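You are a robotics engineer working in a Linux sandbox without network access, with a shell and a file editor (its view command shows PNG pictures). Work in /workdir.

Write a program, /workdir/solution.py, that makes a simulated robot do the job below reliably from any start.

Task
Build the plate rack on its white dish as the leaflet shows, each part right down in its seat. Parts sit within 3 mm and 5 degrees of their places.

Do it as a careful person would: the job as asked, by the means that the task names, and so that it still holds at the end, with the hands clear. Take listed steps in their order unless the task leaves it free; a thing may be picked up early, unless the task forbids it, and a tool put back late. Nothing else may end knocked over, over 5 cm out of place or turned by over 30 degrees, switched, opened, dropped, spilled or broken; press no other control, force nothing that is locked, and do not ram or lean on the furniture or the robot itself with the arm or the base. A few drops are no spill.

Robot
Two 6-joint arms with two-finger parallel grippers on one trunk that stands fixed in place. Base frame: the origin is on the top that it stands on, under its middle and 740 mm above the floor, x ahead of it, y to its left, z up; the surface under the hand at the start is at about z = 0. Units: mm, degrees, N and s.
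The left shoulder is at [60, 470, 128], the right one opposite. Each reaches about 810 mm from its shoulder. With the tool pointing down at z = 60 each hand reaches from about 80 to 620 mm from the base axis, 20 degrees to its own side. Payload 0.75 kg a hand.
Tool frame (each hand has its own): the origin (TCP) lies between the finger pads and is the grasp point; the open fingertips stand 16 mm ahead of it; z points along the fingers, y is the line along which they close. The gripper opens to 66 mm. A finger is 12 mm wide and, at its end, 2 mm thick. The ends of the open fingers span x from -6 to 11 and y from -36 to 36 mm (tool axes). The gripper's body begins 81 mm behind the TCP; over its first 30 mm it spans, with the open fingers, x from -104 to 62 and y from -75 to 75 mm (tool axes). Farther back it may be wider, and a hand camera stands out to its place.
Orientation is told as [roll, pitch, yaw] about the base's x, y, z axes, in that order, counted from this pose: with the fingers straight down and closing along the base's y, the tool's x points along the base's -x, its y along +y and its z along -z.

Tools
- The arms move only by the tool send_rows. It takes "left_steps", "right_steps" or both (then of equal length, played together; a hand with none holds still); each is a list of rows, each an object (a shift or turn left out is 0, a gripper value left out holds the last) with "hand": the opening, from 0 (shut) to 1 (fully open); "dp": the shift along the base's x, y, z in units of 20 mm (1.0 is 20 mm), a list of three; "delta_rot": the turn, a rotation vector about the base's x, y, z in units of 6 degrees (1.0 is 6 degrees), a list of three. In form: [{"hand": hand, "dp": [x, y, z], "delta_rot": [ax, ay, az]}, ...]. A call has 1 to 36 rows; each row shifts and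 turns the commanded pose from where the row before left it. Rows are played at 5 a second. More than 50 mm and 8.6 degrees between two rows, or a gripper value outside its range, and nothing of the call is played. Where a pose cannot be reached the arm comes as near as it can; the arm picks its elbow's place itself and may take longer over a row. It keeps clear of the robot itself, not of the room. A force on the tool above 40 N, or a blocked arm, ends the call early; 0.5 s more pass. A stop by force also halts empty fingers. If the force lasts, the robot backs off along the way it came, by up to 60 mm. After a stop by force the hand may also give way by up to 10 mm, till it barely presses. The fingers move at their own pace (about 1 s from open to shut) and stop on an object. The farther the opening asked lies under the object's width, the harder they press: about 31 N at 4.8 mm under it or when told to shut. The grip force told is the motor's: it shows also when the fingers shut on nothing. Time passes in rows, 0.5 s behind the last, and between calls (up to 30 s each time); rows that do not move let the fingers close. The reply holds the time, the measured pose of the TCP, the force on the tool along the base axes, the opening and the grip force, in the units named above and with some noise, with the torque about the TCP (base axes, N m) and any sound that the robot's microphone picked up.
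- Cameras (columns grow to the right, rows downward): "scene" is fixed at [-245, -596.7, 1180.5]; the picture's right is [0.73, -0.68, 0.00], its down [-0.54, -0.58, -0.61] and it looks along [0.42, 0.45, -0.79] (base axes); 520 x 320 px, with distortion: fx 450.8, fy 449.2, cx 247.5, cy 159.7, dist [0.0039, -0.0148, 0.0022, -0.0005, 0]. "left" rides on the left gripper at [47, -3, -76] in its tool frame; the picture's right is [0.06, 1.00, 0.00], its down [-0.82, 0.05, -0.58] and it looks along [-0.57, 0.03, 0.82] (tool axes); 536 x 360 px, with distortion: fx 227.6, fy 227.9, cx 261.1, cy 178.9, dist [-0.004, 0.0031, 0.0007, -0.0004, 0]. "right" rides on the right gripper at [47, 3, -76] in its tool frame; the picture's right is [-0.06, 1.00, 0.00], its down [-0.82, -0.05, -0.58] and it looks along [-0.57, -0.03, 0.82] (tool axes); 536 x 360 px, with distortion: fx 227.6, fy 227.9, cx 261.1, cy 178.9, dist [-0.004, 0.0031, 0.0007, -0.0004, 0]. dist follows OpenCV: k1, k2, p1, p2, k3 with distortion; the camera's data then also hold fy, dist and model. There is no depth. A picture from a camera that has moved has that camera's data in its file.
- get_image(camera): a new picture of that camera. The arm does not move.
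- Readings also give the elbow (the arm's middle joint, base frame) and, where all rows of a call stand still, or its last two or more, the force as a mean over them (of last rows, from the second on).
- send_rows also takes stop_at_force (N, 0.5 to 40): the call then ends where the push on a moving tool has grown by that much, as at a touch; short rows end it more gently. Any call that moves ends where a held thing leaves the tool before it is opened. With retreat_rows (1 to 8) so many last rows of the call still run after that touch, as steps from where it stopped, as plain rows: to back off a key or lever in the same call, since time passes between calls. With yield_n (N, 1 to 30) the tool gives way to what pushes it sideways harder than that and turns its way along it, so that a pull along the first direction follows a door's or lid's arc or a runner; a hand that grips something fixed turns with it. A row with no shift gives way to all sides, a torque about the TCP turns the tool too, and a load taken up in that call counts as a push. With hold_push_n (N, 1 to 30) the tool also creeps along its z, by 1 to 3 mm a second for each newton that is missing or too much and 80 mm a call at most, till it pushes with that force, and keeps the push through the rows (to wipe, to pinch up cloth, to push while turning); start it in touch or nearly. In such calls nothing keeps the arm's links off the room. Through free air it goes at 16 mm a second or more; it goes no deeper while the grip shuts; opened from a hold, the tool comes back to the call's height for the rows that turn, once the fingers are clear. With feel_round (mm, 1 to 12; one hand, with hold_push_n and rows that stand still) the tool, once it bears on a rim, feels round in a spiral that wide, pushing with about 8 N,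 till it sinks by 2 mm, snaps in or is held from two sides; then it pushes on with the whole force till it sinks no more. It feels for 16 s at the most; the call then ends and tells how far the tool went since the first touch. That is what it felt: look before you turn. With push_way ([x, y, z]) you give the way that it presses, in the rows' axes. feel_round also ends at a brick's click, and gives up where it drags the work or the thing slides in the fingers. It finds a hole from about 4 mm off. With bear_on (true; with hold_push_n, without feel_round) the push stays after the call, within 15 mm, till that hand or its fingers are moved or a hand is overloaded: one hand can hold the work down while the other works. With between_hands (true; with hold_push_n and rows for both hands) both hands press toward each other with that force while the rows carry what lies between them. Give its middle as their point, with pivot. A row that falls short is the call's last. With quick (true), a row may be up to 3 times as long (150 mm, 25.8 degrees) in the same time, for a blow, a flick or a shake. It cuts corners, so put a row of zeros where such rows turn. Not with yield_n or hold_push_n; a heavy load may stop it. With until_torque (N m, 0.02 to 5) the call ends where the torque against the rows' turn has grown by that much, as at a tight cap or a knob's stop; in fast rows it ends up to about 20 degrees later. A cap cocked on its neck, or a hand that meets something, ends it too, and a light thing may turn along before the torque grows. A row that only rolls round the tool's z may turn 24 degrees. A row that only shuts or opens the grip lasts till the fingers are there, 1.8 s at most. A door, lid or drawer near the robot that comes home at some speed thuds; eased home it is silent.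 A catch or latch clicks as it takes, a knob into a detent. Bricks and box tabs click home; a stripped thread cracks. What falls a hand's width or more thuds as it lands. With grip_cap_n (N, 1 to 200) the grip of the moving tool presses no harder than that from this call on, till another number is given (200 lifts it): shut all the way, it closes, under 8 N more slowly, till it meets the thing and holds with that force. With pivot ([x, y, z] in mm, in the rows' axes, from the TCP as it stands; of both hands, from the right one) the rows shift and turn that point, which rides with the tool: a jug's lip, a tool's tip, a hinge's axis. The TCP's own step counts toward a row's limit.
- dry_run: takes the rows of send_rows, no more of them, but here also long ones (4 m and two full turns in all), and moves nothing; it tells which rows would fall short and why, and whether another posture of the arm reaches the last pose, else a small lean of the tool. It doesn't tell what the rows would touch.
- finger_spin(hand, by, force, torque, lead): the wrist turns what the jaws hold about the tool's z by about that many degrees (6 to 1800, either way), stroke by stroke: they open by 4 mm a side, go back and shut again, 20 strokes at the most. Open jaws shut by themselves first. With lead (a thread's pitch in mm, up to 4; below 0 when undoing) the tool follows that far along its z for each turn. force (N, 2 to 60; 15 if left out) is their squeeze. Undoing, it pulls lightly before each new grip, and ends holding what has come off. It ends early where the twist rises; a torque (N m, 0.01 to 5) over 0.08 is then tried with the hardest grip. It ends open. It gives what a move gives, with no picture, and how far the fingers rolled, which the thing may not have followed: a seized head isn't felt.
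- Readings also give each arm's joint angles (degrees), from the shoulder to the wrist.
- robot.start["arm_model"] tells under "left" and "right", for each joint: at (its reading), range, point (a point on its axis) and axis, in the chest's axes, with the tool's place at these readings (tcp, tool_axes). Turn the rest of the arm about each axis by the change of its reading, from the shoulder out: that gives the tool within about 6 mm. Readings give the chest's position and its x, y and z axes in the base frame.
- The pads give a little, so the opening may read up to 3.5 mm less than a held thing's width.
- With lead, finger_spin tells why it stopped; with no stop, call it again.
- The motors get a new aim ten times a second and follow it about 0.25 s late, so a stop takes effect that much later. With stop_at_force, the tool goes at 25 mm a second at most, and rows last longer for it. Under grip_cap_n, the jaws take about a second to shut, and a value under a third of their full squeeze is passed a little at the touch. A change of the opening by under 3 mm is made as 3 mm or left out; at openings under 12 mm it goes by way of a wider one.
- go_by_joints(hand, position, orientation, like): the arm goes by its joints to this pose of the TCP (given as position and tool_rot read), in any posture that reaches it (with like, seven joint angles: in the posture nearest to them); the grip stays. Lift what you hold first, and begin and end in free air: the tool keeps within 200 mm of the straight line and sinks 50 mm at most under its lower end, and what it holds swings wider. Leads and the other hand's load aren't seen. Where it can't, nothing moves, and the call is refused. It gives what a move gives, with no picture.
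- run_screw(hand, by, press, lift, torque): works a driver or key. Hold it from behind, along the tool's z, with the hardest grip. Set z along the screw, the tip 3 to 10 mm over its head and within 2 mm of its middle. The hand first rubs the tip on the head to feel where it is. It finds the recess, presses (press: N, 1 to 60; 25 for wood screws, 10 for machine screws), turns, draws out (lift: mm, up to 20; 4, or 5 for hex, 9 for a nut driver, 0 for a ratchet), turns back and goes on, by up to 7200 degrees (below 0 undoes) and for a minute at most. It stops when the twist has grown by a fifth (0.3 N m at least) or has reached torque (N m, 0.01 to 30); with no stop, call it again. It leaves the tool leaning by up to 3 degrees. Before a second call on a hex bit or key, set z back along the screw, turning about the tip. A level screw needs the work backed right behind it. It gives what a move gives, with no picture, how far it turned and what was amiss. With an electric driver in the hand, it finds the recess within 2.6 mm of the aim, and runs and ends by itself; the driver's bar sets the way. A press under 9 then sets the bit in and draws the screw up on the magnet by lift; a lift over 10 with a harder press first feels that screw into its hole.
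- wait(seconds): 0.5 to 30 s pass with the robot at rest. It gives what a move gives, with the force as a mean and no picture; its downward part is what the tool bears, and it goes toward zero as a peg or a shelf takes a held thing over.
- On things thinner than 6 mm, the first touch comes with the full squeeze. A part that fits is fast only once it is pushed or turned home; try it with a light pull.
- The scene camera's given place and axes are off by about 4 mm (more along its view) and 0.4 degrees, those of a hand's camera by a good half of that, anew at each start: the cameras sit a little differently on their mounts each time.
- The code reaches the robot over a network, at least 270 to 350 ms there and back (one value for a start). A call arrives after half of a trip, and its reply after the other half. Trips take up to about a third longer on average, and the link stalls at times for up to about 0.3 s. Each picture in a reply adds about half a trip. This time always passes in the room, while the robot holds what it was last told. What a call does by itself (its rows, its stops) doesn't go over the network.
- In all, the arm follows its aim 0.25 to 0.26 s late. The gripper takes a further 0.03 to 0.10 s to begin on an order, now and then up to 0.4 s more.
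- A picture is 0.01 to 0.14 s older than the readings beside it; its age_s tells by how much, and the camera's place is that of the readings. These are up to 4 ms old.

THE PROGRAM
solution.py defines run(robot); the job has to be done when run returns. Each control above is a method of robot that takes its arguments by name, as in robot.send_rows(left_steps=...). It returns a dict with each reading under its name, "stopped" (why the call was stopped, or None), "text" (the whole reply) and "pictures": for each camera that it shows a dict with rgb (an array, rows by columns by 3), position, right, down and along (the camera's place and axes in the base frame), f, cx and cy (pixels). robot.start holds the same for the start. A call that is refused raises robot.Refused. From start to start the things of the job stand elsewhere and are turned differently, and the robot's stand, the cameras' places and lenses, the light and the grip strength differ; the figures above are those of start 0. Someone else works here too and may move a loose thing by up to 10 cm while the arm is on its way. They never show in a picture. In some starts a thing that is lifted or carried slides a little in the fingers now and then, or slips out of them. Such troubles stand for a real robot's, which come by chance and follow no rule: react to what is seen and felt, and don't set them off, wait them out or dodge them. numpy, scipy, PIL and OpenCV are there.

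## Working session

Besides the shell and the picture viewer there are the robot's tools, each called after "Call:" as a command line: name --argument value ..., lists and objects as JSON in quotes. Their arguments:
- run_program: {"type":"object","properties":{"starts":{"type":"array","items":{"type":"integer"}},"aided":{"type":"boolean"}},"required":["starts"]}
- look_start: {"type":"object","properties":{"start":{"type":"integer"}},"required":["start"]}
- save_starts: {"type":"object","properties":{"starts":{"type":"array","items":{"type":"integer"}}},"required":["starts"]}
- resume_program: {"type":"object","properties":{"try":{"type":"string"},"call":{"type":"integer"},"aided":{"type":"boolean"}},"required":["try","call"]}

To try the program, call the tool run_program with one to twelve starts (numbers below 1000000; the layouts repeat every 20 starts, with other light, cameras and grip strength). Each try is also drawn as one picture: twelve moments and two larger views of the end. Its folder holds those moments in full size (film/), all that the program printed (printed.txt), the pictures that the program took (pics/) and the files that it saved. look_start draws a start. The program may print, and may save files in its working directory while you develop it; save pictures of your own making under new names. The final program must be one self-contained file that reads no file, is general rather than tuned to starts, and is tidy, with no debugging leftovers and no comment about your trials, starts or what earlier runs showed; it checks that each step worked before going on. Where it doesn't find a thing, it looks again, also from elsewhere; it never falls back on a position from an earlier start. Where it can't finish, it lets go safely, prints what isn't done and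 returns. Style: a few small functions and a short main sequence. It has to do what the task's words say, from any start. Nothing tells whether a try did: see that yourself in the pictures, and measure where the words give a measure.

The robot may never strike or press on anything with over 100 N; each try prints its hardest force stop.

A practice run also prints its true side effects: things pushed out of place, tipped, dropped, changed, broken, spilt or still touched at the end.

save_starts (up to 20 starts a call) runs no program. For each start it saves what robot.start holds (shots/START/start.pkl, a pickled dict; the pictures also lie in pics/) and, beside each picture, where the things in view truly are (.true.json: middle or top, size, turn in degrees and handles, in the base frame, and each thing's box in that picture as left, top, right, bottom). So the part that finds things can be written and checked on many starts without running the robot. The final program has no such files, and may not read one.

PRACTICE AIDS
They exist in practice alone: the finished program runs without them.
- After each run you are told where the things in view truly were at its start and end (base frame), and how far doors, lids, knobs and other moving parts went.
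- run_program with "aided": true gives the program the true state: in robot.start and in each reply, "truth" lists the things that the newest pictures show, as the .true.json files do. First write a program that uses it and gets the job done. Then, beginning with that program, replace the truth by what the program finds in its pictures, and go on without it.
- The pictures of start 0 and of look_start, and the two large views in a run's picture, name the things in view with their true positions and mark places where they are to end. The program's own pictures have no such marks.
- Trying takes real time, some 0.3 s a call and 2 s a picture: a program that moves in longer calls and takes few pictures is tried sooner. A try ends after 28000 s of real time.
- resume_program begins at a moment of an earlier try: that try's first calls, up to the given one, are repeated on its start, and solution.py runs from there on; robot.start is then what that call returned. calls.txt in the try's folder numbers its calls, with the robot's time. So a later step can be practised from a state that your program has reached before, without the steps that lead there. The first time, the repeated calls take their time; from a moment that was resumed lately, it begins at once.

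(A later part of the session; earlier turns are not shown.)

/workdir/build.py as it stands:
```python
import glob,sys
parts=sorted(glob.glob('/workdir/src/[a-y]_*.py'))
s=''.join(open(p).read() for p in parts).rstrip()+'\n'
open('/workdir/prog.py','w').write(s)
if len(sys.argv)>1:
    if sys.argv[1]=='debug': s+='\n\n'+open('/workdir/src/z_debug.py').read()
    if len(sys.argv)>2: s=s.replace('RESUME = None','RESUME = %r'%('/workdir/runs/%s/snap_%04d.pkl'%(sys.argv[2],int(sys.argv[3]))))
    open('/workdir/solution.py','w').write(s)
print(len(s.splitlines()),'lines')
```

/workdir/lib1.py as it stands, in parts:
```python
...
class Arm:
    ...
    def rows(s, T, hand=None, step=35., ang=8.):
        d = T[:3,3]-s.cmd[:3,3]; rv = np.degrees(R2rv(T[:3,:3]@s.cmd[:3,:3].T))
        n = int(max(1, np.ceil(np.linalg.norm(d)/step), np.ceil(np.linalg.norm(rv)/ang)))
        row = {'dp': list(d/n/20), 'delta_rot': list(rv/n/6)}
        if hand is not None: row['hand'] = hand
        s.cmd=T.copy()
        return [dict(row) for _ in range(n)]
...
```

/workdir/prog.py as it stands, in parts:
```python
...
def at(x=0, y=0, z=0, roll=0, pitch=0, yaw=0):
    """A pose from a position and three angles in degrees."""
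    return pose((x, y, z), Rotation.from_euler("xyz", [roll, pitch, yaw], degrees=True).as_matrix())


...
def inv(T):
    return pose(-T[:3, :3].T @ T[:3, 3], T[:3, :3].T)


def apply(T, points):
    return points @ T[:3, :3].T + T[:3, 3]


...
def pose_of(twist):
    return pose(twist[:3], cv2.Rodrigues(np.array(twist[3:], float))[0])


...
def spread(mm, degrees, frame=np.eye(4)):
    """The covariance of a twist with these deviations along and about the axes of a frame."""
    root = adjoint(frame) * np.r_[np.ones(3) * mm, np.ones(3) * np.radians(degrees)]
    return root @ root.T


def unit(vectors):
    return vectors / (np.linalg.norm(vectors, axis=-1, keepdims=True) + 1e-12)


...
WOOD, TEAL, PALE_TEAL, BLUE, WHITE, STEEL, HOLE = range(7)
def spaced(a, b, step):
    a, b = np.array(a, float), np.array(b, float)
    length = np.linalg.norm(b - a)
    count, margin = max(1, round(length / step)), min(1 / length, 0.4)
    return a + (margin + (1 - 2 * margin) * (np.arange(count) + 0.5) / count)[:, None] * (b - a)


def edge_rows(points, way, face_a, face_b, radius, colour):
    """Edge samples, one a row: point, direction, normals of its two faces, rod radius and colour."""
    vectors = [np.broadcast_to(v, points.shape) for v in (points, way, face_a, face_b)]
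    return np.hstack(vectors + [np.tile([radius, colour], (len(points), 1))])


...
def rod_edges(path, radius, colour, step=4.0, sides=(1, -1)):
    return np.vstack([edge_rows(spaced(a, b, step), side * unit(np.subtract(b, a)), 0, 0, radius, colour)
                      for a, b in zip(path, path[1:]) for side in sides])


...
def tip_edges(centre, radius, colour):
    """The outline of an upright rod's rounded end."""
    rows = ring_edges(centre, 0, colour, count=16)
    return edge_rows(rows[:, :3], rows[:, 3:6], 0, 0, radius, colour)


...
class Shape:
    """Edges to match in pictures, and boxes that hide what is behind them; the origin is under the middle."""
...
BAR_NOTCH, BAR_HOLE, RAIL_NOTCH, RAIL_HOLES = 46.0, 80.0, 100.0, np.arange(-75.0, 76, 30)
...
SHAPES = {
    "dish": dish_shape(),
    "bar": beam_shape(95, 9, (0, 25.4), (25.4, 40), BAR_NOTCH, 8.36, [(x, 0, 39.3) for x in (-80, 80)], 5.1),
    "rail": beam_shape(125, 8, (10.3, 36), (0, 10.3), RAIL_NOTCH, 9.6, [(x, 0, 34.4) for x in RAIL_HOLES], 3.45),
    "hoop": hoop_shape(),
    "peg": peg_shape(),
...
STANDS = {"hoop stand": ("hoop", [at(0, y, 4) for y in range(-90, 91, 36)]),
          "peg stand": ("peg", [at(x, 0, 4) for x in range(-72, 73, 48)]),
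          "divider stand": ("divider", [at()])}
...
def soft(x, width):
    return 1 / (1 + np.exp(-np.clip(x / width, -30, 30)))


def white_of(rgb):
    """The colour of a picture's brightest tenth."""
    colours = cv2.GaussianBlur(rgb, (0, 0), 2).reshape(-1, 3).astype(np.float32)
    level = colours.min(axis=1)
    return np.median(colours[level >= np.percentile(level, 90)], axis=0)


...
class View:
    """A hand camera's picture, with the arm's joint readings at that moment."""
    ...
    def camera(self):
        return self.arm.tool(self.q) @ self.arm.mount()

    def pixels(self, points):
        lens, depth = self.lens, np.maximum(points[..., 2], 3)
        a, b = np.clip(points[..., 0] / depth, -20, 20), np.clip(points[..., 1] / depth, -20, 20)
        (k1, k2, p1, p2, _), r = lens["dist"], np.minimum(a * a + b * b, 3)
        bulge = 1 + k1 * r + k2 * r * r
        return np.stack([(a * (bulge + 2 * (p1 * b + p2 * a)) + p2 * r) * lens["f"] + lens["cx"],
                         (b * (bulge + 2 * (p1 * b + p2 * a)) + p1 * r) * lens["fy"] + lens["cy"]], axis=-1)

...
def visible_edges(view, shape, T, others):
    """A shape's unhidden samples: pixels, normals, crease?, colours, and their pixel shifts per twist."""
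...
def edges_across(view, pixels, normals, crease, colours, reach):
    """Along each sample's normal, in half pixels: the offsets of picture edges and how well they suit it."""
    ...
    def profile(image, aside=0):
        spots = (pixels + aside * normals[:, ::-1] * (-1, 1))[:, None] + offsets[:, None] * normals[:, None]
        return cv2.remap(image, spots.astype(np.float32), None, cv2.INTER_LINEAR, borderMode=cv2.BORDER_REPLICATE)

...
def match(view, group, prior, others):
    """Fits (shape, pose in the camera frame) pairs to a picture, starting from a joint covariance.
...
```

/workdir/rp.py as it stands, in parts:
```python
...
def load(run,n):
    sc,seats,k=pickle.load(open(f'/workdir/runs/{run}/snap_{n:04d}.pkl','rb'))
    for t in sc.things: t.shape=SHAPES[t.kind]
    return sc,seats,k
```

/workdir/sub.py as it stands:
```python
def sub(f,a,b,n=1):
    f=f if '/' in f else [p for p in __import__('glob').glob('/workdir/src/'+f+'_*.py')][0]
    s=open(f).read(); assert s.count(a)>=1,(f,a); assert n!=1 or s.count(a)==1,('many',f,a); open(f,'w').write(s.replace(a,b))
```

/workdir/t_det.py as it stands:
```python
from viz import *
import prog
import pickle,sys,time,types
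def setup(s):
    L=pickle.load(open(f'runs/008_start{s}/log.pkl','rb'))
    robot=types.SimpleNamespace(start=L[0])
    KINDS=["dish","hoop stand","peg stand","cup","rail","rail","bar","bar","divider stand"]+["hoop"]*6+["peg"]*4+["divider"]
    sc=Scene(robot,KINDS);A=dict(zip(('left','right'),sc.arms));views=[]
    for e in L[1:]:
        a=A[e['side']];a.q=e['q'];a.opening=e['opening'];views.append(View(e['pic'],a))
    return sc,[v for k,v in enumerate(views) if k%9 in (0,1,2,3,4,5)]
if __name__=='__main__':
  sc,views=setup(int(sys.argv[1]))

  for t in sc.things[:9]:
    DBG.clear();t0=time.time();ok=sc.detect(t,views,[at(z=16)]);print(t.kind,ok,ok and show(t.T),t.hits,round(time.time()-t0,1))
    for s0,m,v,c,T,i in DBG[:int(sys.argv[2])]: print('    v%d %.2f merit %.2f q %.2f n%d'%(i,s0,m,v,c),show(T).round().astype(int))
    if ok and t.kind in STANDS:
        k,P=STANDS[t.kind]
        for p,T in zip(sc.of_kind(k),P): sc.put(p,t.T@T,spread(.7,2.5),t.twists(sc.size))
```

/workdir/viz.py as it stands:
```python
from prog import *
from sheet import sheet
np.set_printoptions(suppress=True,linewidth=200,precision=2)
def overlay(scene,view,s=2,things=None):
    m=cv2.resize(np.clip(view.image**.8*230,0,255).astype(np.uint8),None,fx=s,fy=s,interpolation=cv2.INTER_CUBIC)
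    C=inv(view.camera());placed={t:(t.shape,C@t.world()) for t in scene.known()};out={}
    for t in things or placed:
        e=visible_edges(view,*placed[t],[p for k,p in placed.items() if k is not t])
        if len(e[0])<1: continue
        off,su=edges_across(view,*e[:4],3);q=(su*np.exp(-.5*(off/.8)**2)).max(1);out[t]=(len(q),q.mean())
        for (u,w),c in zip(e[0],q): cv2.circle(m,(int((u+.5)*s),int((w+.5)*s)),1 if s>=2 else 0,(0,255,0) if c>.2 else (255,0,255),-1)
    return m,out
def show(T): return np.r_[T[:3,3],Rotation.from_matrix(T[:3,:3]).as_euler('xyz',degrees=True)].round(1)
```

```bash
cd /workdir && export OMP_NUM_THREADS=1; python - <<'E'
from sub import sub
sub('c','''    """The colour of a picture's brightest tenth."""
    colours = cv2.GaussianBlur(rgb, (0, 0), 2).reshape(-1, 3).astype(np.float32)
    level = colours.min(axis=1)
    return np.median(colours[level >= np.percentile(level, 90)], axis=0)
''','''    """The level of a picture's brightest tenth, with the tint of its brightest greys that aren't overexposed."""
    colours = cv2.GaussianBlur(rgb, (0, 0), 2).reshape(-1, 3).astype(np.float32)
    low, high = colours.min(axis=1), colours.max(axis=1)
    grey = (high < 240) & (low > 0.72 * high)
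    tint = np.median(colours[grey & (low >= np.percentile(low[grey], 90))], axis=0)
    return tint * np.percentile(low, 95) / tint.min()
''')
E
python build.py; cat > ds.py <<'E'
from viz import *
import pickle,glob,prog,types
def entries(pat='016_*'):
    for f in sorted(glob.glob(f'/workdir/ds/{pat}.pkl')):
        yield from pickle.load(open(f,'rb'))
_W={}
def view_of(e):
    s=e['run'].split('start')[1]
    if (s,e['side']) not in _W:
        try: _W[s,e['side']]=white_of(pickle.load(open(f'/workdir/shots/{s}/start.pkl','rb'))['pictures'][e['side']]['rgb'])
        except FileNotFoundError: _W[s,e['side']]=e['white']
    arm=types.SimpleNamespace(q=0,white=_W[s,e['side']],mount=lambda:e['mount'],opening=e['opening'],tool=lambda q=None:e['tool'])
    return View(dict(e['lens'],rgb=cv2.imread(e['file'])[:,:,::-1].copy()),arm)
def truth_of(e,kind,T):
    D=at(305.5,0,16)@inv(e['things'][0][1]);c=apply(D@T,SHAPES[kind].size*(0,0,.5));tr=e['truth'];tr=tr['things'] if isinstance(tr,dict) else tr
    c0=[x for x in tr if kind in x['name'].split()[-1]]
    if not c0: return None,None
    x=min(c0,key=lambda x:np.linalg.norm(c-x['centre']));return x,c-x['centre']
def sockets(e):
    th=e['things'];out=[]
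    for k,T,*_ in th:
        if k=='hoop stand': out+=[T@p for p in STANDS[k][1]]
    dish=th[0][1];rails=sorted([T for k,T,h,*_ in th if k=='rail' and not h and abs((inv(dish)@T)[0,3])<60],key=lambda T:T[0,3])
    if len(rails)==2:
        for x in RAIL_HOLES:
            a,b=[apply(T,np.array([x*np.sign(T[1,0]),0,15.5])) for T in rails];out.append(at(*(a+b)/2,yaw=np.degrees(np.arctan2(*(b-a)[1::-1]))))
    return out
E
cat > t13.py <<'E'
from ds import *
import sys
# socketed upright hoops: start from a wrong lean, see where the match ends; held hoops: start from a wrong pose
res={'sock':[],'held':[]};bad=[]
rng=np.random.default_rng(1);step=int(sys.argv[1]) if len(sys.argv)>1 else 3;k=0
for e in entries():
    i=[j for j,t in enumerate(e['things']) if t[0]=='hoop' and t[3]]
    if not i: continue
    k+=1
    if k%step: continue
    i=i[0];_,T,held,*_=e['things'][i];x,err=truth_of(e,'hoop',T)
    if x is None: continue
    v=view_of(e);C=inv(v.camera());others=[(SHAPES[t[0]],C@t[1]) for j,t in enumerate(e['things']) if j!=i];sh=SHAPES['hoop']
    if not held:
        if x['tilt']>0: continue
        T=min(sockets(e),key=lambda S:np.linalg.norm(S[:3,3]-T[:3,3]));prior=spread((.7,.5,1),(2.5,1,.3));starts=[T@at(roll=r) for r in(-3,0,3)];key='sock'
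    else:
        if np.abs(err).max()>2.5: continue
        G=inv(T)@e['tool'];prior=spread((3,.3,3),(4,4,.5),G);key='held'
        starts=[T@G@pose_of(rng.normal(size=6)*np.r_[2,.2,2,np.radians([3,3,.3])])@inv(G) for _ in range(3)]
    pts=np.array([[-46,0,0],[46,0,0],[0,0,96.]])
    for S in starts:
        tw,_,g,c=match(v,[(sh,C@S)],prior,others);d=np.linalg.norm(apply(S@pose_of(tw),pts)-apply(T,pts),axis=1)
        res[key].append((d[2] if key=='sock' else d.max(),g[0],c[0],0))
        if res[key][-1][0]>3: bad.append('%s:%d'%(e['run'][9:],e['n']))
    # a far wrong start
    S=T@at(y=15) if not held else T@G@at(z=9)@at(roll=rng.choice([-35,-20,20]))@at(z=-9)@inv(G)
    tw,_,g,c=match(v,[(sh,C@S)],prior*.3,others)
    if np.linalg.norm(apply(S@pose_of(tw),pts)-apply(T,pts),axis=1).max()>8: res[key].append((99,g[0],c[0],1))
for key,r in res.items():
    r=np.array(r);t=r[r[:,3]==0];f=r[r[:,3]==1];ok=t[:,0]<3
    print(key,len(t),'wrong %.3f'%(1-ok.mean()),'med err %.2f'%np.median(t[ok,0]),'grade true',np.percentile(t[ok,1],[1,5,25,50]).round(2),'false',np.percentile(f[:,1],[50,75,95,100]).round(2),'count',np.percentile(t[:,2],[5,50]))
print(' '.join(sorted(set(bad)))[:600])
E
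time python t13.py 2
```

```text
1242 lines
sock 237 wrong 0.093 med err 0.91 grade true [0.25 0.26 0.31 0.33] false [0.07 0.08 0.17 0.22] count [52. 60.]
held 339 wrong 0.578 med err 1.25 grade true [0.26 0.28 0.32 0.34] false [0.22 0.29 0.36 0.41] count [30.9 48. ]
1:188 1:201 1:218 1:223 1:227 1:244 1:253 1:273 1:277 2:152 2:157 2:163 2:168 2:184 2:192 2:212 2:216 2:234 2:238 2:245 2:261 2:267 2:272 2:283 2:297 2:303 4:143 4:147 4:151 4:168 4:172 4:177 4:195 4:204 4:223 4:227 4:231 4:247 4:251 4:258 4:284 4:300 4:304 4:308 4:319 4:324 4:349 4:353 4:357 4:363 5:145 5:150 5:155 5:160 5:186 5:202 5:207 5:211 5:227 5:254 5:259 5:264 5:275 5:280 5:285 5:289 6:151 6:155 6:159 6:176 6:191 6:203 6:207 6:216 6:259 6:264 6:268 6:275 6:285 6:289 6:294 6:300 6:305 8:142 8:147 8:152 8:156 8:172 8:176 8:180 8:196 8:200 8:204 8:216 8:221 8:225 8:229 8:252 8:257 8:273 
real	0m23.055s
user	0m22.734s
sys	0m0.172s
```

```bash
cd /workdir && export OMP_NUM_THREADS=1; cat > t14.py <<'E'
from ds import *
import sys
want=[tuple(a.split(':')) for a in sys.argv[1:]];ims=[]
E=list(entries())
for s,n in want:
    e=[e for e in E if e['run'].endswith('start'+s) and e['n']==int(n)][0];v=view_of(e)
    im=(np.clip(v.image,0,1)**.8*255).astype(np.uint8)[:270,150:400,::-1];ims.append(cv2.resize(im,None,fx=1.5,fy=1.5,interpolation=cv2.INTER_CUBIC))
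ims+=[0*ims[0]]*(-len(ims)%4)
cv2.imwrite('v/m.jpg',np.vstack([np.hstack(ims[i:i+4]) for i in range(0,len(ims),4)]),[1,92])
E
python t14.py 1:218 1:223 2:152 2:157 4:143 5:150 8:142 8:152
```

```text
(no output)
```

View /workdir/v/m.jpg

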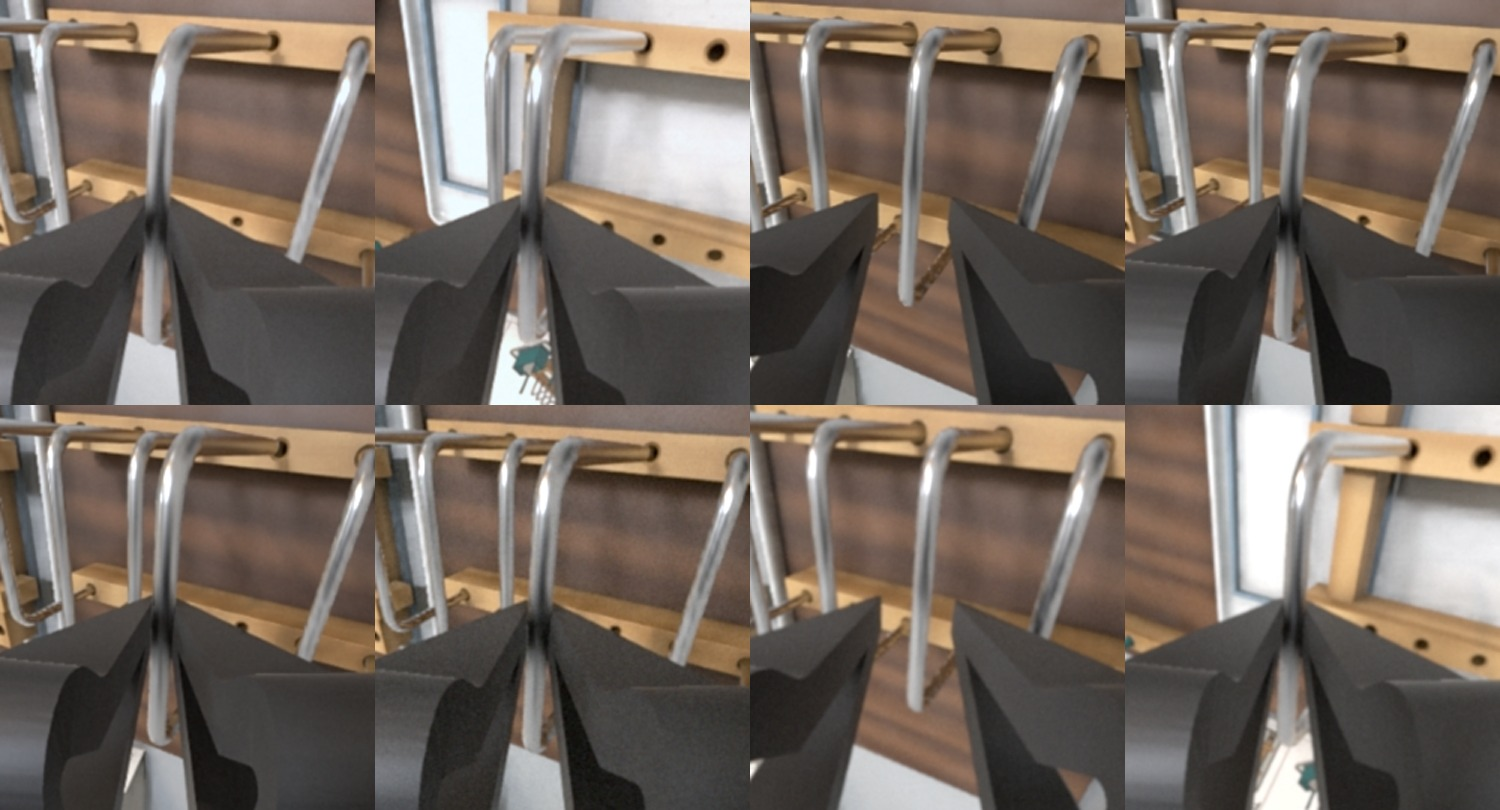

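```bash
cd /workdir && export OMP_NUM_THREADS=1; cp -r src old/src_c; python - <<'E'
from sub import sub
sub('b','WOOD, TEAL, PALE_TEAL, BLUE, WHITE, STEEL, HOLE = range(7)','WOOD, TEAL, PALE_TEAL, BLUE, WHITE, STEEL, MIRRORING, HOLE = range(8)')
sub('b','''def edge_rows(points, way, face_a, face_b, radius, colour):
    """Edge samples, one a row: point, direction, normals of its two faces, rod radius and colour."""''','''def edge_rows(points, way, face_a, face_b, colour, radius=0, width=0):
    """Edge samples, one a row: point, direction, normals of its two faces, colour, a rod's radius and width."""''')
sub('b','np.tile([radius, colour], (len(points), 1))','np.tile([colour, radius, width], (len(points), 1))')
sub('b','AXES[i], a, b, 0, colour))','AXES[i], a, b, colour))')
sub('b','''def rod_edges(path, radius, colour, step=4.0, sides=(1, -1)):
    return np.vstack([edge_rows(spaced(a, b, step), side * unit(np.subtract(b, a)), 0, 0, radius, colour)
                      for a, b in zip(path, path[1:]) for side in sides])''','''def rod_edges(path, radius, colour):
    return np.vstack([edge_rows(spaced(a, b, 4), side * unit(np.subtract(b, a)), 0, 0, colour, radius, 2 * radius)
                      for a, b in zip(path, path[1:]) for side in (1, -1)])''')
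sub('b','''                     -out if colour == HOLE else out, 0, colour)''','''                     -out if colour == HOLE else out, colour)''')
sub('b','return edge_rows(rows[:, :3], rows[:, 3:6], 0, 0, radius, colour)','return edge_rows(rows[:, :3], rows[:, 3:6], 0, 0, colour, radius)')
sub('b','np.r_[T[:3, 3], np.zeros(11)]','np.r_[T[:3, 3], np.zeros(12)]')
sub('b','''    half = [(36 + 10 * np.sin(a), 0, 86 + 10 * np.cos(a)) for a in np.radians([0, 30, 60, 90])] + [(46, 0, 3)]
    path = [(-x, y, z) for x, y, z in half[::-1]] + half
    legs = [(x - 2.7, x + 2.7, -2.7, 2.7, 0, 93) for x in (-46, 46)]
    return Shape([rod_edges(path, 2.9, STEEL)] + [tip_edges(end, 2.9, STEEL) for end in (path[0], path[-1])],
                 legs + [(-46, 46, -2.7, 2.7, 93.3, 98.7)])''','''    bend = [(36 + 10 * np.sin(a), 0, 86 + 10 * np.cos(a)) for a in np.radians([0, 30, 60, 90])]
    edges = [rod_edges([(-x, y, z) for x, y, z in bend[::-1]] + bend, 2.9, STEEL)]
    boxes = [(-46, 46, -2.7, 2.7, 93.3, 98.7)]
    for x in (-46, 46):
        edges += [rod_edges([(x, 0, 86), (x, 0, 3)], 2.9, MIRRORING), tip_edges((x, 0, 3), 2.9, MIRRORING)]
        boxes.append((x - 2.7, x + 2.7, -2.7, 2.7, 0, 93))
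    return Shape(edges, boxes)''')
sub('c','''    steel = 0.55 + 0.45 * neutral * soft(green - 0.25, 0.04)
    return np.array([wood, teal, pale_teal, frame, white, steel, wood], np.float32)''','''    steel = neutral * soft(green - 0.25, 0.04)
    return np.array([wood, teal, pale_teal, frame, white, P[0] + (1-P[0]) * steel, P[1] + (1-P[1]) * steel, wood], np.float32)''')
sub('c','EDGE_BIAS = 0.5','EDGE_BIAS = 0.5\nP = [0.55, 0.55, 0.4, 1, 0.4, 5]')
sub('c','ray, radius = unit(point), edges[:, 12]','ray, radius = unit(point), edges[:, 13]')
sub('c','''    """A shape's unhidden samples: pixels, normals, crease?, colours, and their pixel shifts per twist."""''','''    """A shape's unhidden samples: pixels, normals, crease?, colours, pixel widths, pixel shifts per twist."""''')
sub('c','''    points, normals = points[keep], unit(normals[keep, :2])
''','''    widths = np.linalg.norm(pixels - view.pixels(points - normals * shape.edges[:, 14:]), axis=1)[keep]
    points, normals = points[keep], unit(normals[keep, :2])
''')
sub('c','return pixels[keep], normals, crease[keep], shape.edges[keep, 13].astype(int), shifts','return pixels[keep], normals, crease[keep], shape.edges[keep, 12].astype(int), widths, shifts')
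sub('c','def edges_across(view, pixels, normals, crease, colours, reach):','def edges_along(view, pixels, normals, crease, colours, reach):')
sub('c','inner * (1 - 0.4 * outer))\n    suits = np.where((colours == HOLE)','inner * (1 - np.where(colours >= STEEL, P[2], 0.4)[:, None] * outer))\n    suits = np.where((colours == HOLE)')
sub('c','''def met_edges(''','''def edges_across(view, pixels, normals, crease, colours, widths, reach):
    """Like edges_along, but a rod's side suits much less where its other side isn't seen as well."""
    offsets, suits = edges_along(view, pixels, normals, crease, colours, reach)
    rod = widths > 0
    if rod.any():
        opposite = (pixels - widths[:, None] * normals)[rod], -normals[rod], crease[rod], colours[rod]
        other = cv2.dilate(edges_along(view, *opposite, reach)[1][:, ::-1], np.ones((1, P[5])))
        suits[rod] *= P[3] + (1-P[3]) * np.minimum(other / P[4], 1)
    return offsets, suits


def met_edges(''')
sub('c','shape.edges[shape.edges[:, 13] != HOLE]','shape.edges[shape.edges[:, 12] != HOLE]')
sub('c','np.unique(edges[:, 13].astype(int)','np.unique(edges[:, 12].astype(int)')
sub('c','edges[np.argsort(edges[:, 13] == STEEL, kind="stable")]','edges[np.argsort(edges[:, 12] >= STEEL, kind="stable")]')
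sub('c','telling[:, 13]','telling[:, 12]')
E
sed -i 's/\*e\[:4\]/*e[:5]/' viz.py src/z_debug.py; python build.py
cat > t13.py <<'E'
from ds import *
import sys
# socketed upright hoops: start from a wrong lean, see where the match ends; held hoops: start from a wrong pose
step=int(sys.argv[1]);k=0;cases=[]
for e in entries():
    i=[j for j,t in enumerate(e['things']) if t[0]=='hoop' and t[3]]
    if not i: continue
    k+=1
    if k%step: continue
    i=i[0];_,T,held,*_=e['things'][i];x,err=truth_of(e,'hoop',T)
    if x is None or (not held and x['tilt']>0) or (held and np.abs(err).max()>2.5): continue
    cases.append((e,i))
def test():
  res={'sock':[],'held':[]};rng=np.random.default_rng(1)
  for e,i in cases:
    _,T,held,*_=e['things'][i]
    v=view_of(e);C=inv(v.camera());others=[(SHAPES[t[0]],C@t[1]) for j,t in enumerate(e['things']) if j!=i];sh=SHAPES['hoop']
    if not held:
        T=min(sockets(e),key=lambda S:np.linalg.norm(S[:3,3]-T[:3,3]));prior=spread((.7,.5,1),(2.5,1,.3));starts=[T@at(roll=r) for r in(-3,0,3)];key='sock'
    else:
        G=inv(T)@e['tool']@at(z=9);prior=spread((1.5,.3,2.5),(1.2,3,.4),G);key='held'
        starts=[T@G@pose_of(rng.normal(size=6)*np.r_[1,.1,2.5,np.radians([.7,3,.2])])@inv(G) for _ in range(3)]
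    pts=np.array([[-46,0,0],[46,0,0],[0,0,96.]])
    for S in starts:
        tw,_,g,c=match(v,[(sh,C@S)],prior,others);d=np.linalg.norm((apply(S@pose_of(tw),pts)-apply(T,pts))[:,:2],axis=1)
        res[key].append((d[2] if key=='sock' else d[:2].max(),g[0],c[0],0))
    S=T@at(y=rng.choice([-15,12])) if not held else T@G@at(roll=rng.choice([-35,-20,20]))@inv(G)
    tw,_,g,c=match(v,[(sh,C@S)],prior,others)
    if np.linalg.norm(apply(S@pose_of(tw),pts)-apply(T,pts),axis=1).max()>8: res[key].append((99,g[0],c[0],1))
  for key,r in res.items():
    r=np.array(r);t=r[r[:,3]==0];f=r[r[:,3]==1];ok=t[:,0]<3
    print('  ',key,len(t),'wrong %.3f'%(1-ok.mean()),'med %.2f'%np.median(t[ok,0]),'true',np.percentile(t[ok,1],[1,5,25,50]).round(2),'false',np.percentile(f[:,1],[50,75,95,100]).round(2))
for a in sys.argv[2:]:
    if a!='-': prog.P[:]=eval(a)
    print(a);test()
E
(python t13.py 2 .55,.55,.4,1,.4,5 .55,.55,.4,.3,.3,5 .2,.55,.4,1,.3,5 .2,.8,.2,.3,.3,5 > /tmp/a.txt &); python t13.py 2 .2,.8,.2,.1,.4,5 .1,1,0,.3,.4,5  .2,.8,.2,.3,.3,3 .2,.8,.4,.3,.2,5; sleep 5; cat /tmp/a.txt
```

```text
1257 lines
.2,.8,.2,.1,.4,5
   sock 237 wrong 0.084 med 0.58 true [0.21 0.25 0.33 0.38] false [0.21 0.26 0.35 0.42]
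   held 339 wrong 0.265 med 0.62 true [0.16 0.2  0.3  0.36] false [0.17 0.22 0.31 0.39]
.1,1,0,.3,.4,5
   sock 237 wrong 0.084 med 0.64 true [0.25 0.34 0.44 0.5 ] false [0.31 0.36 0.46 0.5 ]
   held 339 wrong 0.283 med 0.62 true [0.23 0.29 0.42 0.48] false [0.25 0.31 0.39 0.47]
.2,.8,.2,.3,.3,3
   sock 237 wrong 0.072 med 0.61 true [0.14 0.21 0.28 0.35] false [0.2  0.23 0.29 0.3 ]
   held 339 wrong 0.292 med 0.63 true [0.13 0.18 0.27 0.34] false [0.15 0.19 0.29 0.34]
.2,.8,.4,.3,.2,5
   sock 237 wrong 0.042 med 0.60 true [0.2  0.23 0.29 0.34] false [0.21 0.24 0.32 0.38]
   held 339 wrong 0.268 med 0.61 true [0.15 0.21 0.28 0.32] false [0.16 0.21 0.29 0.33]
```

```bash
cd /workdir && sleep 20; cat /tmp/a.txt
```

```text
.55,.55,.4,1,.4,5
   sock 237 wrong 0.084 med 0.64 true [0.24 0.26 0.3  0.33] false [0.26 0.29 0.33 0.35]
   held 339 wrong 0.150 med 0.56 true [0.26 0.29 0.32 0.34] false [0.21 0.28 0.35 0.44]
.55,.55,.4,.3,.3,5
   sock 237 wrong 0.017 med 0.61 true [0.19 0.21 0.27 0.3 ] false [0.19 0.22 0.28 0.32]
   held 339 wrong 0.201 med 0.61 true [0.15 0.22 0.27 0.3 ] false [0.14 0.19 0.28 0.31]
.2,.55,.4,1,.3,5
   sock 237 wrong 0.042 med 0.66 true [0.24 0.27 0.31 0.34] false [0.27 0.32 0.36 0.39]
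   held 339 wrong 0.156 med 0.57 true [0.25 0.28 0.32 0.34] false [0.22 0.28 0.35 0.48]
.2,.8,.2,.3,.3,5
   sock 237 wrong 0.038 med 0.63 true [0.19 0.28 0.35 0.39] false [0.25 0.28 0.37 0.42]
   held 339 wrong 0.257 med 0.62 true [0.18 0.24 0.33 0.39] false [0.19 0.24 0.33 0.39]
```

```bash
cd /workdir && export OMP_NUM_THREADS=1; python - <<'E'
from sub import sub
sub('c','P = [0.55, 0.55, 0.4, 1, 0.4, 5]','P = [0.55, 0.55, 0.4, 1, 0.4, 5, 1, 0, 1]')
sub('c','suits[rod] *= P[3] + (1-P[3]) * np.minimum(other / P[4], 1)','fl = np.where(colours[rod] == MIRRORING, P[6], P[3])[:, None]; suits[rod] *= fl + (1-fl) * np.minimum(other / P[4], 1)')
sub('c','''    shade = sum(profile(view.image, aside) for aside in (-1, 0, 1)) / 3
''','''    left, middle, right = (profile(view.image, aside) for aside in (-P[8], 0, P[8]))
    shade = (left + middle + right) / 3
    askew = np.linalg.norm(left - right, axis=2)[:, 4:-4] / (2 * P[8])
''')
sub('c','''* profile(view.free)[:, 4:-4]
''','''* profile(view.free)[:, 4:-4] / (1 + (P[7] * askew / (step + 1e-6)) ** 4)
''')
E
python build.py
(python t13.py 2 .55,.55,.4,.3,.3,5,1,0,1 .55,.55,.4,.3,.3,5,1,2,1 .55,.55,.4,.3,.3,5,1,3,1.5  .55,.55,.4,.3,.3,5,1,0,2 > /tmp/a.txt &); python t13.py 2 .3,.6,.4,.3,.3,5,.7,2.5,1.5 .3,.6,.4,.3,.3,5,1,4,1.5 .3,.8,.4,.3,.25,5,1,2.5,1.5 .55,.55,.4,.3,.3,5,.6,2.5,1.5; sleep 8; cat /tmp/a.txt
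```

```text
1259 lines
.3,.6,.4,.3,.3,5,.7,2.5,1.5
   sock 237 wrong 0.017 med 0.60 true [0.16 0.18 0.23 0.29] false [0.18 0.24 0.29 0.31]
   held 339 wrong 0.245 med 0.60 true [0.17 0.2  0.25 0.28] false [0.16 0.19 0.26 0.33]
.3,.6,.4,.3,.3,5,1,4,1.5
   sock 237 wrong 0.017 med 0.63 true [0.14 0.16 0.21 0.28] false [0.16 0.23 0.3  0.32]
   held 339 wrong 0.298 med 0.60 true [0.14 0.18 0.23 0.26] false [0.18 0.2  0.25 0.33]
.3,.8,.4,.3,.25,5,1,2.5,1.5
   sock 237 wrong 0.030 med 0.63 true [0.18 0.2  0.24 0.32] false [0.18 0.27 0.34 0.36]
   held 339 wrong 0.319 med 0.56 true [0.19 0.22 0.26 0.29] false [0.21 0.23 0.27 0.31]
.55,.55,.4,.3,.3,5,.6,2.5,1.5
   sock 237 wrong 0.030 med 0.56 true [0.16 0.17 0.23 0.27] false [0.17 0.22 0.26 0.29]
   held 339 wrong 0.224 med 0.60 true [0.17 0.2  0.24 0.28] false [0.14 0.18 0.25 0.3 ]
.55,.55,.4,.3,.3,5,1,0,1
   sock 237 wrong 0.021 med 0.60 true [0.22 0.24 0.29 0.31] false [0.24 0.27 0.32 0.34]
   held 339 wrong 0.165 med 0.61 true [0.23 0.26 0.29 0.32] false [0.2  0.22 0.29 0.35]
.55,.55,.4,.3,.3,5,1,2,1
   sock 237 wrong 0.017 med 0.60 true [0.19 0.2  0.26 0.29] false [0.19 0.25 0.3  0.33]
   held 339 wrong 0.215 med 0.57 true [0.21 0.24 0.27 0.3 ] false [0.18 0.21 0.27 0.34]
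.55,.55,.4,.3,.3,5,1,3,1.5
   sock 237 wrong 0.021 med 0.60 true [0.17 0.18 0.24 0.27] false [0.17 0.23 0.28 0.3 ]
   held 339 wrong 0.254 med 0.58 true [0.19 0.21 0.25 0.28] false [0.18 0.2  0.25 0.32]
.55,.55,.4,.3,.3,5,1,0,2
   sock 237 wrong 0.030 med 0.61 true [0.22 0.23 0.29 0.31] false [0.23 0.27 0.32 0.34]
   held 339 wrong 0.171 med 0.57 true [0.22 0.25 0.29 0.31] false [0.19 0.22 0.28 0.34]
```

```bash
cd /workdir && export OMP_NUM_THREADS=1; python - <<'E'
from sub import sub
sub('c','''    left, middle, right = (profile(view.image, aside) for aside in (-P[8], 0, P[8]))
    shade = (left + middle + right) / 3
    askew = np.linalg.norm(left - right, axis=2)[:, 4:-4] / (2 * P[8])
''','''    shade = sum(profile(view.image, aside) for aside in (-1, 0, 1)) / 3
''')
sub('c','''* profile(view.free)[:, 4:-4] / (1 + (P[7] * askew / (step + 1e-6)) ** 4)
''','''* profile(view.free)[:, 4:-4]
''')
E
python build.py; cat > t15.py <<'E'
from ds import *
import sys
E=[e for e in entries() if any(t[0]=='hoop' and t[3] for t in e['things'])][::5]
def test():
  res={0:[],1:[]};sh=SHAPES['hoop']
  for e in E:
    v=view_of(e);C=inv(v.camera())
    for S in sockets(e):
        near=[j for j,t in enumerate(e['things']) if t[0]=='hoop' and np.linalg.norm((t[1]-S)[:2,3])<15]
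        if any(e['things'][j][2] for j in near): continue
        others=[(SHAPES[t[0]],C@t[1]) for j,t in enumerate(e['things']) if j not in near]
        if len(visible_edges(v,sh,C@S,others)[0])<45: continue
        tw,_,g,c=match(v,[(sh,C@S)],spread((1,1,1),(2,1,.5)),others);res[len(near)>0].append(g[0])
  a,b=np.array(res[1]),np.array(res[0])
  print('   there',len(a),np.percentile(a,[1,5,25,50]).round(2),'empty',len(b),np.percentile(b,[50,75,95,99]).round(2),'auc %.3f'%(a[:,None]>b).mean())
for a in sys.argv[1:]:
    if a!='-': prog.P[:]=eval(a)
    print(a);test()
E
(python t15.py .55,.55,.4,1,.3,5,1 .55,.55,.4,.3,.3,5,1 .2,.55,.4,.3,.3,5,1 > /tmp/a.txt &); python t15.py .2,.7,.2,.3,.3,5,1 .3,.6,.3,.3,.25,5,.6 .1,.7,.3,.2,.25,5,1; sleep 8; cat /tmp/a.txt
```

```text
1257 lines
.2,.7,.2,.3,.3,5,1
   there 163 [0.24 0.29 0.37 0.4 ] empty 103 [0.08 0.12 0.2  0.22] auc 1.000
.3,.6,.3,.3,.25,5,.6
   there 163 [0.21 0.25 0.32 0.36] empty 103 [0.06 0.09 0.15 0.18] auc 1.000
.1,.7,.3,.2,.25,5,1
   there 163 [0.2  0.25 0.34 0.37] empty 103 [0.07 0.1  0.17 0.21] auc 0.999
.55,.55,.4,1,.3,5,1
   there 163 [0.25 0.29 0.33 0.36] empty 103 [0.09 0.12 0.18 0.22] auc 1.000
.55,.55,.4,.3,.3,5,1
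   there 163 [0.21 0.24 0.29 0.33] empty 103 [0.07 0.1  0.16 0.2 ] auc 1.000
.2,.55,.4,.3,.3,5,1
   there 163 [0.2  0.23 0.3  0.34] empty 103 [0.07 0.09 0.15 0.19] auc 1.000
```

```bash
cd /workdir && cat t5.py fake.py | head -70; ls -d runs/00[5-9]*; python - <<'E'
import json,glob
for s in (14,0,10):
    f=glob.glob(f'/workdir/shots/{s}/pics/*scene*.true.json') or glob.glob(f'/workdir/shots/{s}/**/*scene*.true.json',recursive=True)
    d=json.load(open(f[0]));d=d['things'] if isinstance(d,dict) else d
    if s==14: print(sorted({x['name'] for x in d}))
    for x in d:
        if 'bar' in x['name']: print(s,{k:v for k,v in x.items() if k not in('box',)})
E
```

```text
from t_det import *
import json,glob,os
NAMES = dict(bar='cross bar', rail='long rail', hoop='plate hoop', peg='glass peg', cup='cutlery cup', divider='cup divider')
def truth(s):
    return json.load(open(f'shots/{s}/pics/000_scene.true.json'))['things']
def errors(sc,s):
    tr=truth(s);D=at(305.6,-.7,16)@inv(sc.things[0].T);o={}
    for t in sc.known():
        if t.kind in NAMES:
            c=apply(D@t.world(),t.shape.size*(0,0,.5));o.setdefault(t.kind,[]).append(min((c-x['centre'] for x in tr if x['name']==NAMES[t.kind]),key=np.linalg.norm))
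    return ' '.join('%s %s'%(k,' '.join('%.1f,%.1f,%.1f'%tuple(e) for e in (v if k in('bar','rail') else [np.mean(v,0)])))+('(%.1f)'%np.abs(v-np.mean(v,0)).max() if len(v)>2 else '') for k,v in o.items())
_lp=prog.likely_poses
if __name__=='__main__':
  for s in map(int,sys.argv[1:]):
    sc,views=setup(s);it=iter(views);prog.view_from=lambda *a: next(it)
    fn=f'v/lp{s}.pkl';C=pickle.load(open(fn,'rb')) if os.path.exists(fn) else {};cnt={}
    def lp(view,shape,att,free,count=3):
        k=(views.index(view),len(shape.edges));cnt[k]=cnt.get(k,0)+1;k+=(cnt[k],)
        if k not in C: C[k]=[(a,inv(view.camera())@T) for a,T in _lp(view,shape,att,free,count)]
        return [(a,view.camera()@T) for a,T in C[k]]
    prog.likely_poses=lp
    t0=time.time();survey(sc);print('start',s,round(time.time()-t0),'lost',[t.kind for t in sc.things if t.lost],errors(sc,s),flush=True)
    pickle.dump(sc,open(f'v/sc{s}.pkl','wb'));pickle.dump(C,open(fn,'wb'))
from viz import *
import pickle,time
class Fake:
    """ideal kinematic robot, for testing logic"""
    def __init__(s,start):
        s.start=start;s.r=dict(start);s.rows=0;s.calls=0;s.a={k:Arm(s,k,None) for k in('left','right')}
    def send_rows(s,**kw):
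        s.calls+=1
        for k,a in s.a.items():
            rows=kw.get(k+'_steps',[]);assert len(rows)<=36;s.rows+=len(rows)
            for r in rows:
                dp=np.array(r.get('dp',[0,0,0]))*20;dr=np.array(r.get('delta_rot',[0,0,0]))*6;assert np.linalg.norm(dp)<50 and np.linalg.norm(dr)<8.6
                a.command=pose(a.command[:3,3]+dp,Rotation.from_rotvec(dr,degrees=True).as_matrix()@a.command[:3,:3])
                if not hasattr(a,'qc'): a.qc=a.q
                a.qc,ok=a.invert(a.chain,a.command,a.qc);assert ok
                c=a.qc+GIVE_PER_LOAD*a.weight_torques(a.qc);a.q=np.clip(a.q,c-DEAD_BAND*1.1,c+DEAD_BAND*1.1)
                if 'hand' in r: a.opening=r['hand']*66
            T=a.chain(a.q)[0];s.r[k+'_position']=T[:3,3];s.r[k+'_tool_rot']=show(T@at(pitch=180))[3:];s.r[k+'_joint angles']=np.insert(np.degrees(a.q),2,0);s.r[k+'_opening']=a.opening
        s.r['stopped']=None;return dict(s.r)
    def get_image(s,camera):
        a=s.a[camera];p=dict(s.start['pictures'][camera]);C=a.chain(a.q)[0]@a.camera_place;p.update(position=C[:3,3],right=C[:3,0],down=C[:3,1],along=C[:3,2]);return {'pictures':{camera:p}}
if __name__=='__main__':
    import solution
    f=Fake(pickle.load(open('shots/3/start.pkl','rb')));t=time.time();solution.run(f);print(f.rows,f.calls,time.time()-t)
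runs/005_start15
runs/005_start3
runs/005_start5
runs/006_start15
runs/006_start3
runs/007_start15
runs/007_start3
runs/008_start0
runs/008_start10
runs/008_start12
runs/008_start14
runs/008_start19
runs/008_start7
runs/009_start3
runs/009_start7
['cross bar', 'cup divider', 'cutlery cup', 'glass peg', 'long rail', 'plate hoop']
14 {'name': 'cross bar', 'centre': [437.0, 312.0, 36.0], 'size': [190.0, 18.0, 40.0], 'yaw': -90.0, 'tilt': 0, 'foot_top_z': [16.0, 56.0]}
14 {'name': 'cross bar', 'centre': [545.0, 378.0, 9.0], 'size': [190.0, 18.0, 40.0], 'yaw': -87.0, 'tilt': 90, 'foot_top_z': [0.0, 18.0]}
0 {'name': 'cross bar', 'centre': [380.0, 433.0, 36.0], 'size': [190.0, 18.0, 40.0], 'yaw': 88.0, 'tilt': 10, 'foot_top_z': [0.0, 71.0]}
0 {'name': 'cross bar', 'centre': [478.0, 361.0, 36.0], 'size': [190.0, 18.0, 40.0], 'yaw': -106.0, 'tilt': 0, 'foot_top_z': [16.0, 56.0]}
10 {'name': 'cross bar', 'centre': [392.0, 359.0, 36.0], 'size': [190.0, 18.0, 40.0], 'yaw': 86.0, 'tilt': 0, 'foot_top_z': [16.0, 56.0]}
10 {'name': 'cross bar', 'centre': [518.0, 336.0, 34.0], 'size': [190.0, 18.0, 40.0], 'yaw': -53.0, 'tilt': 13, 'foot_top_z': [0.0, 68.0]}
```

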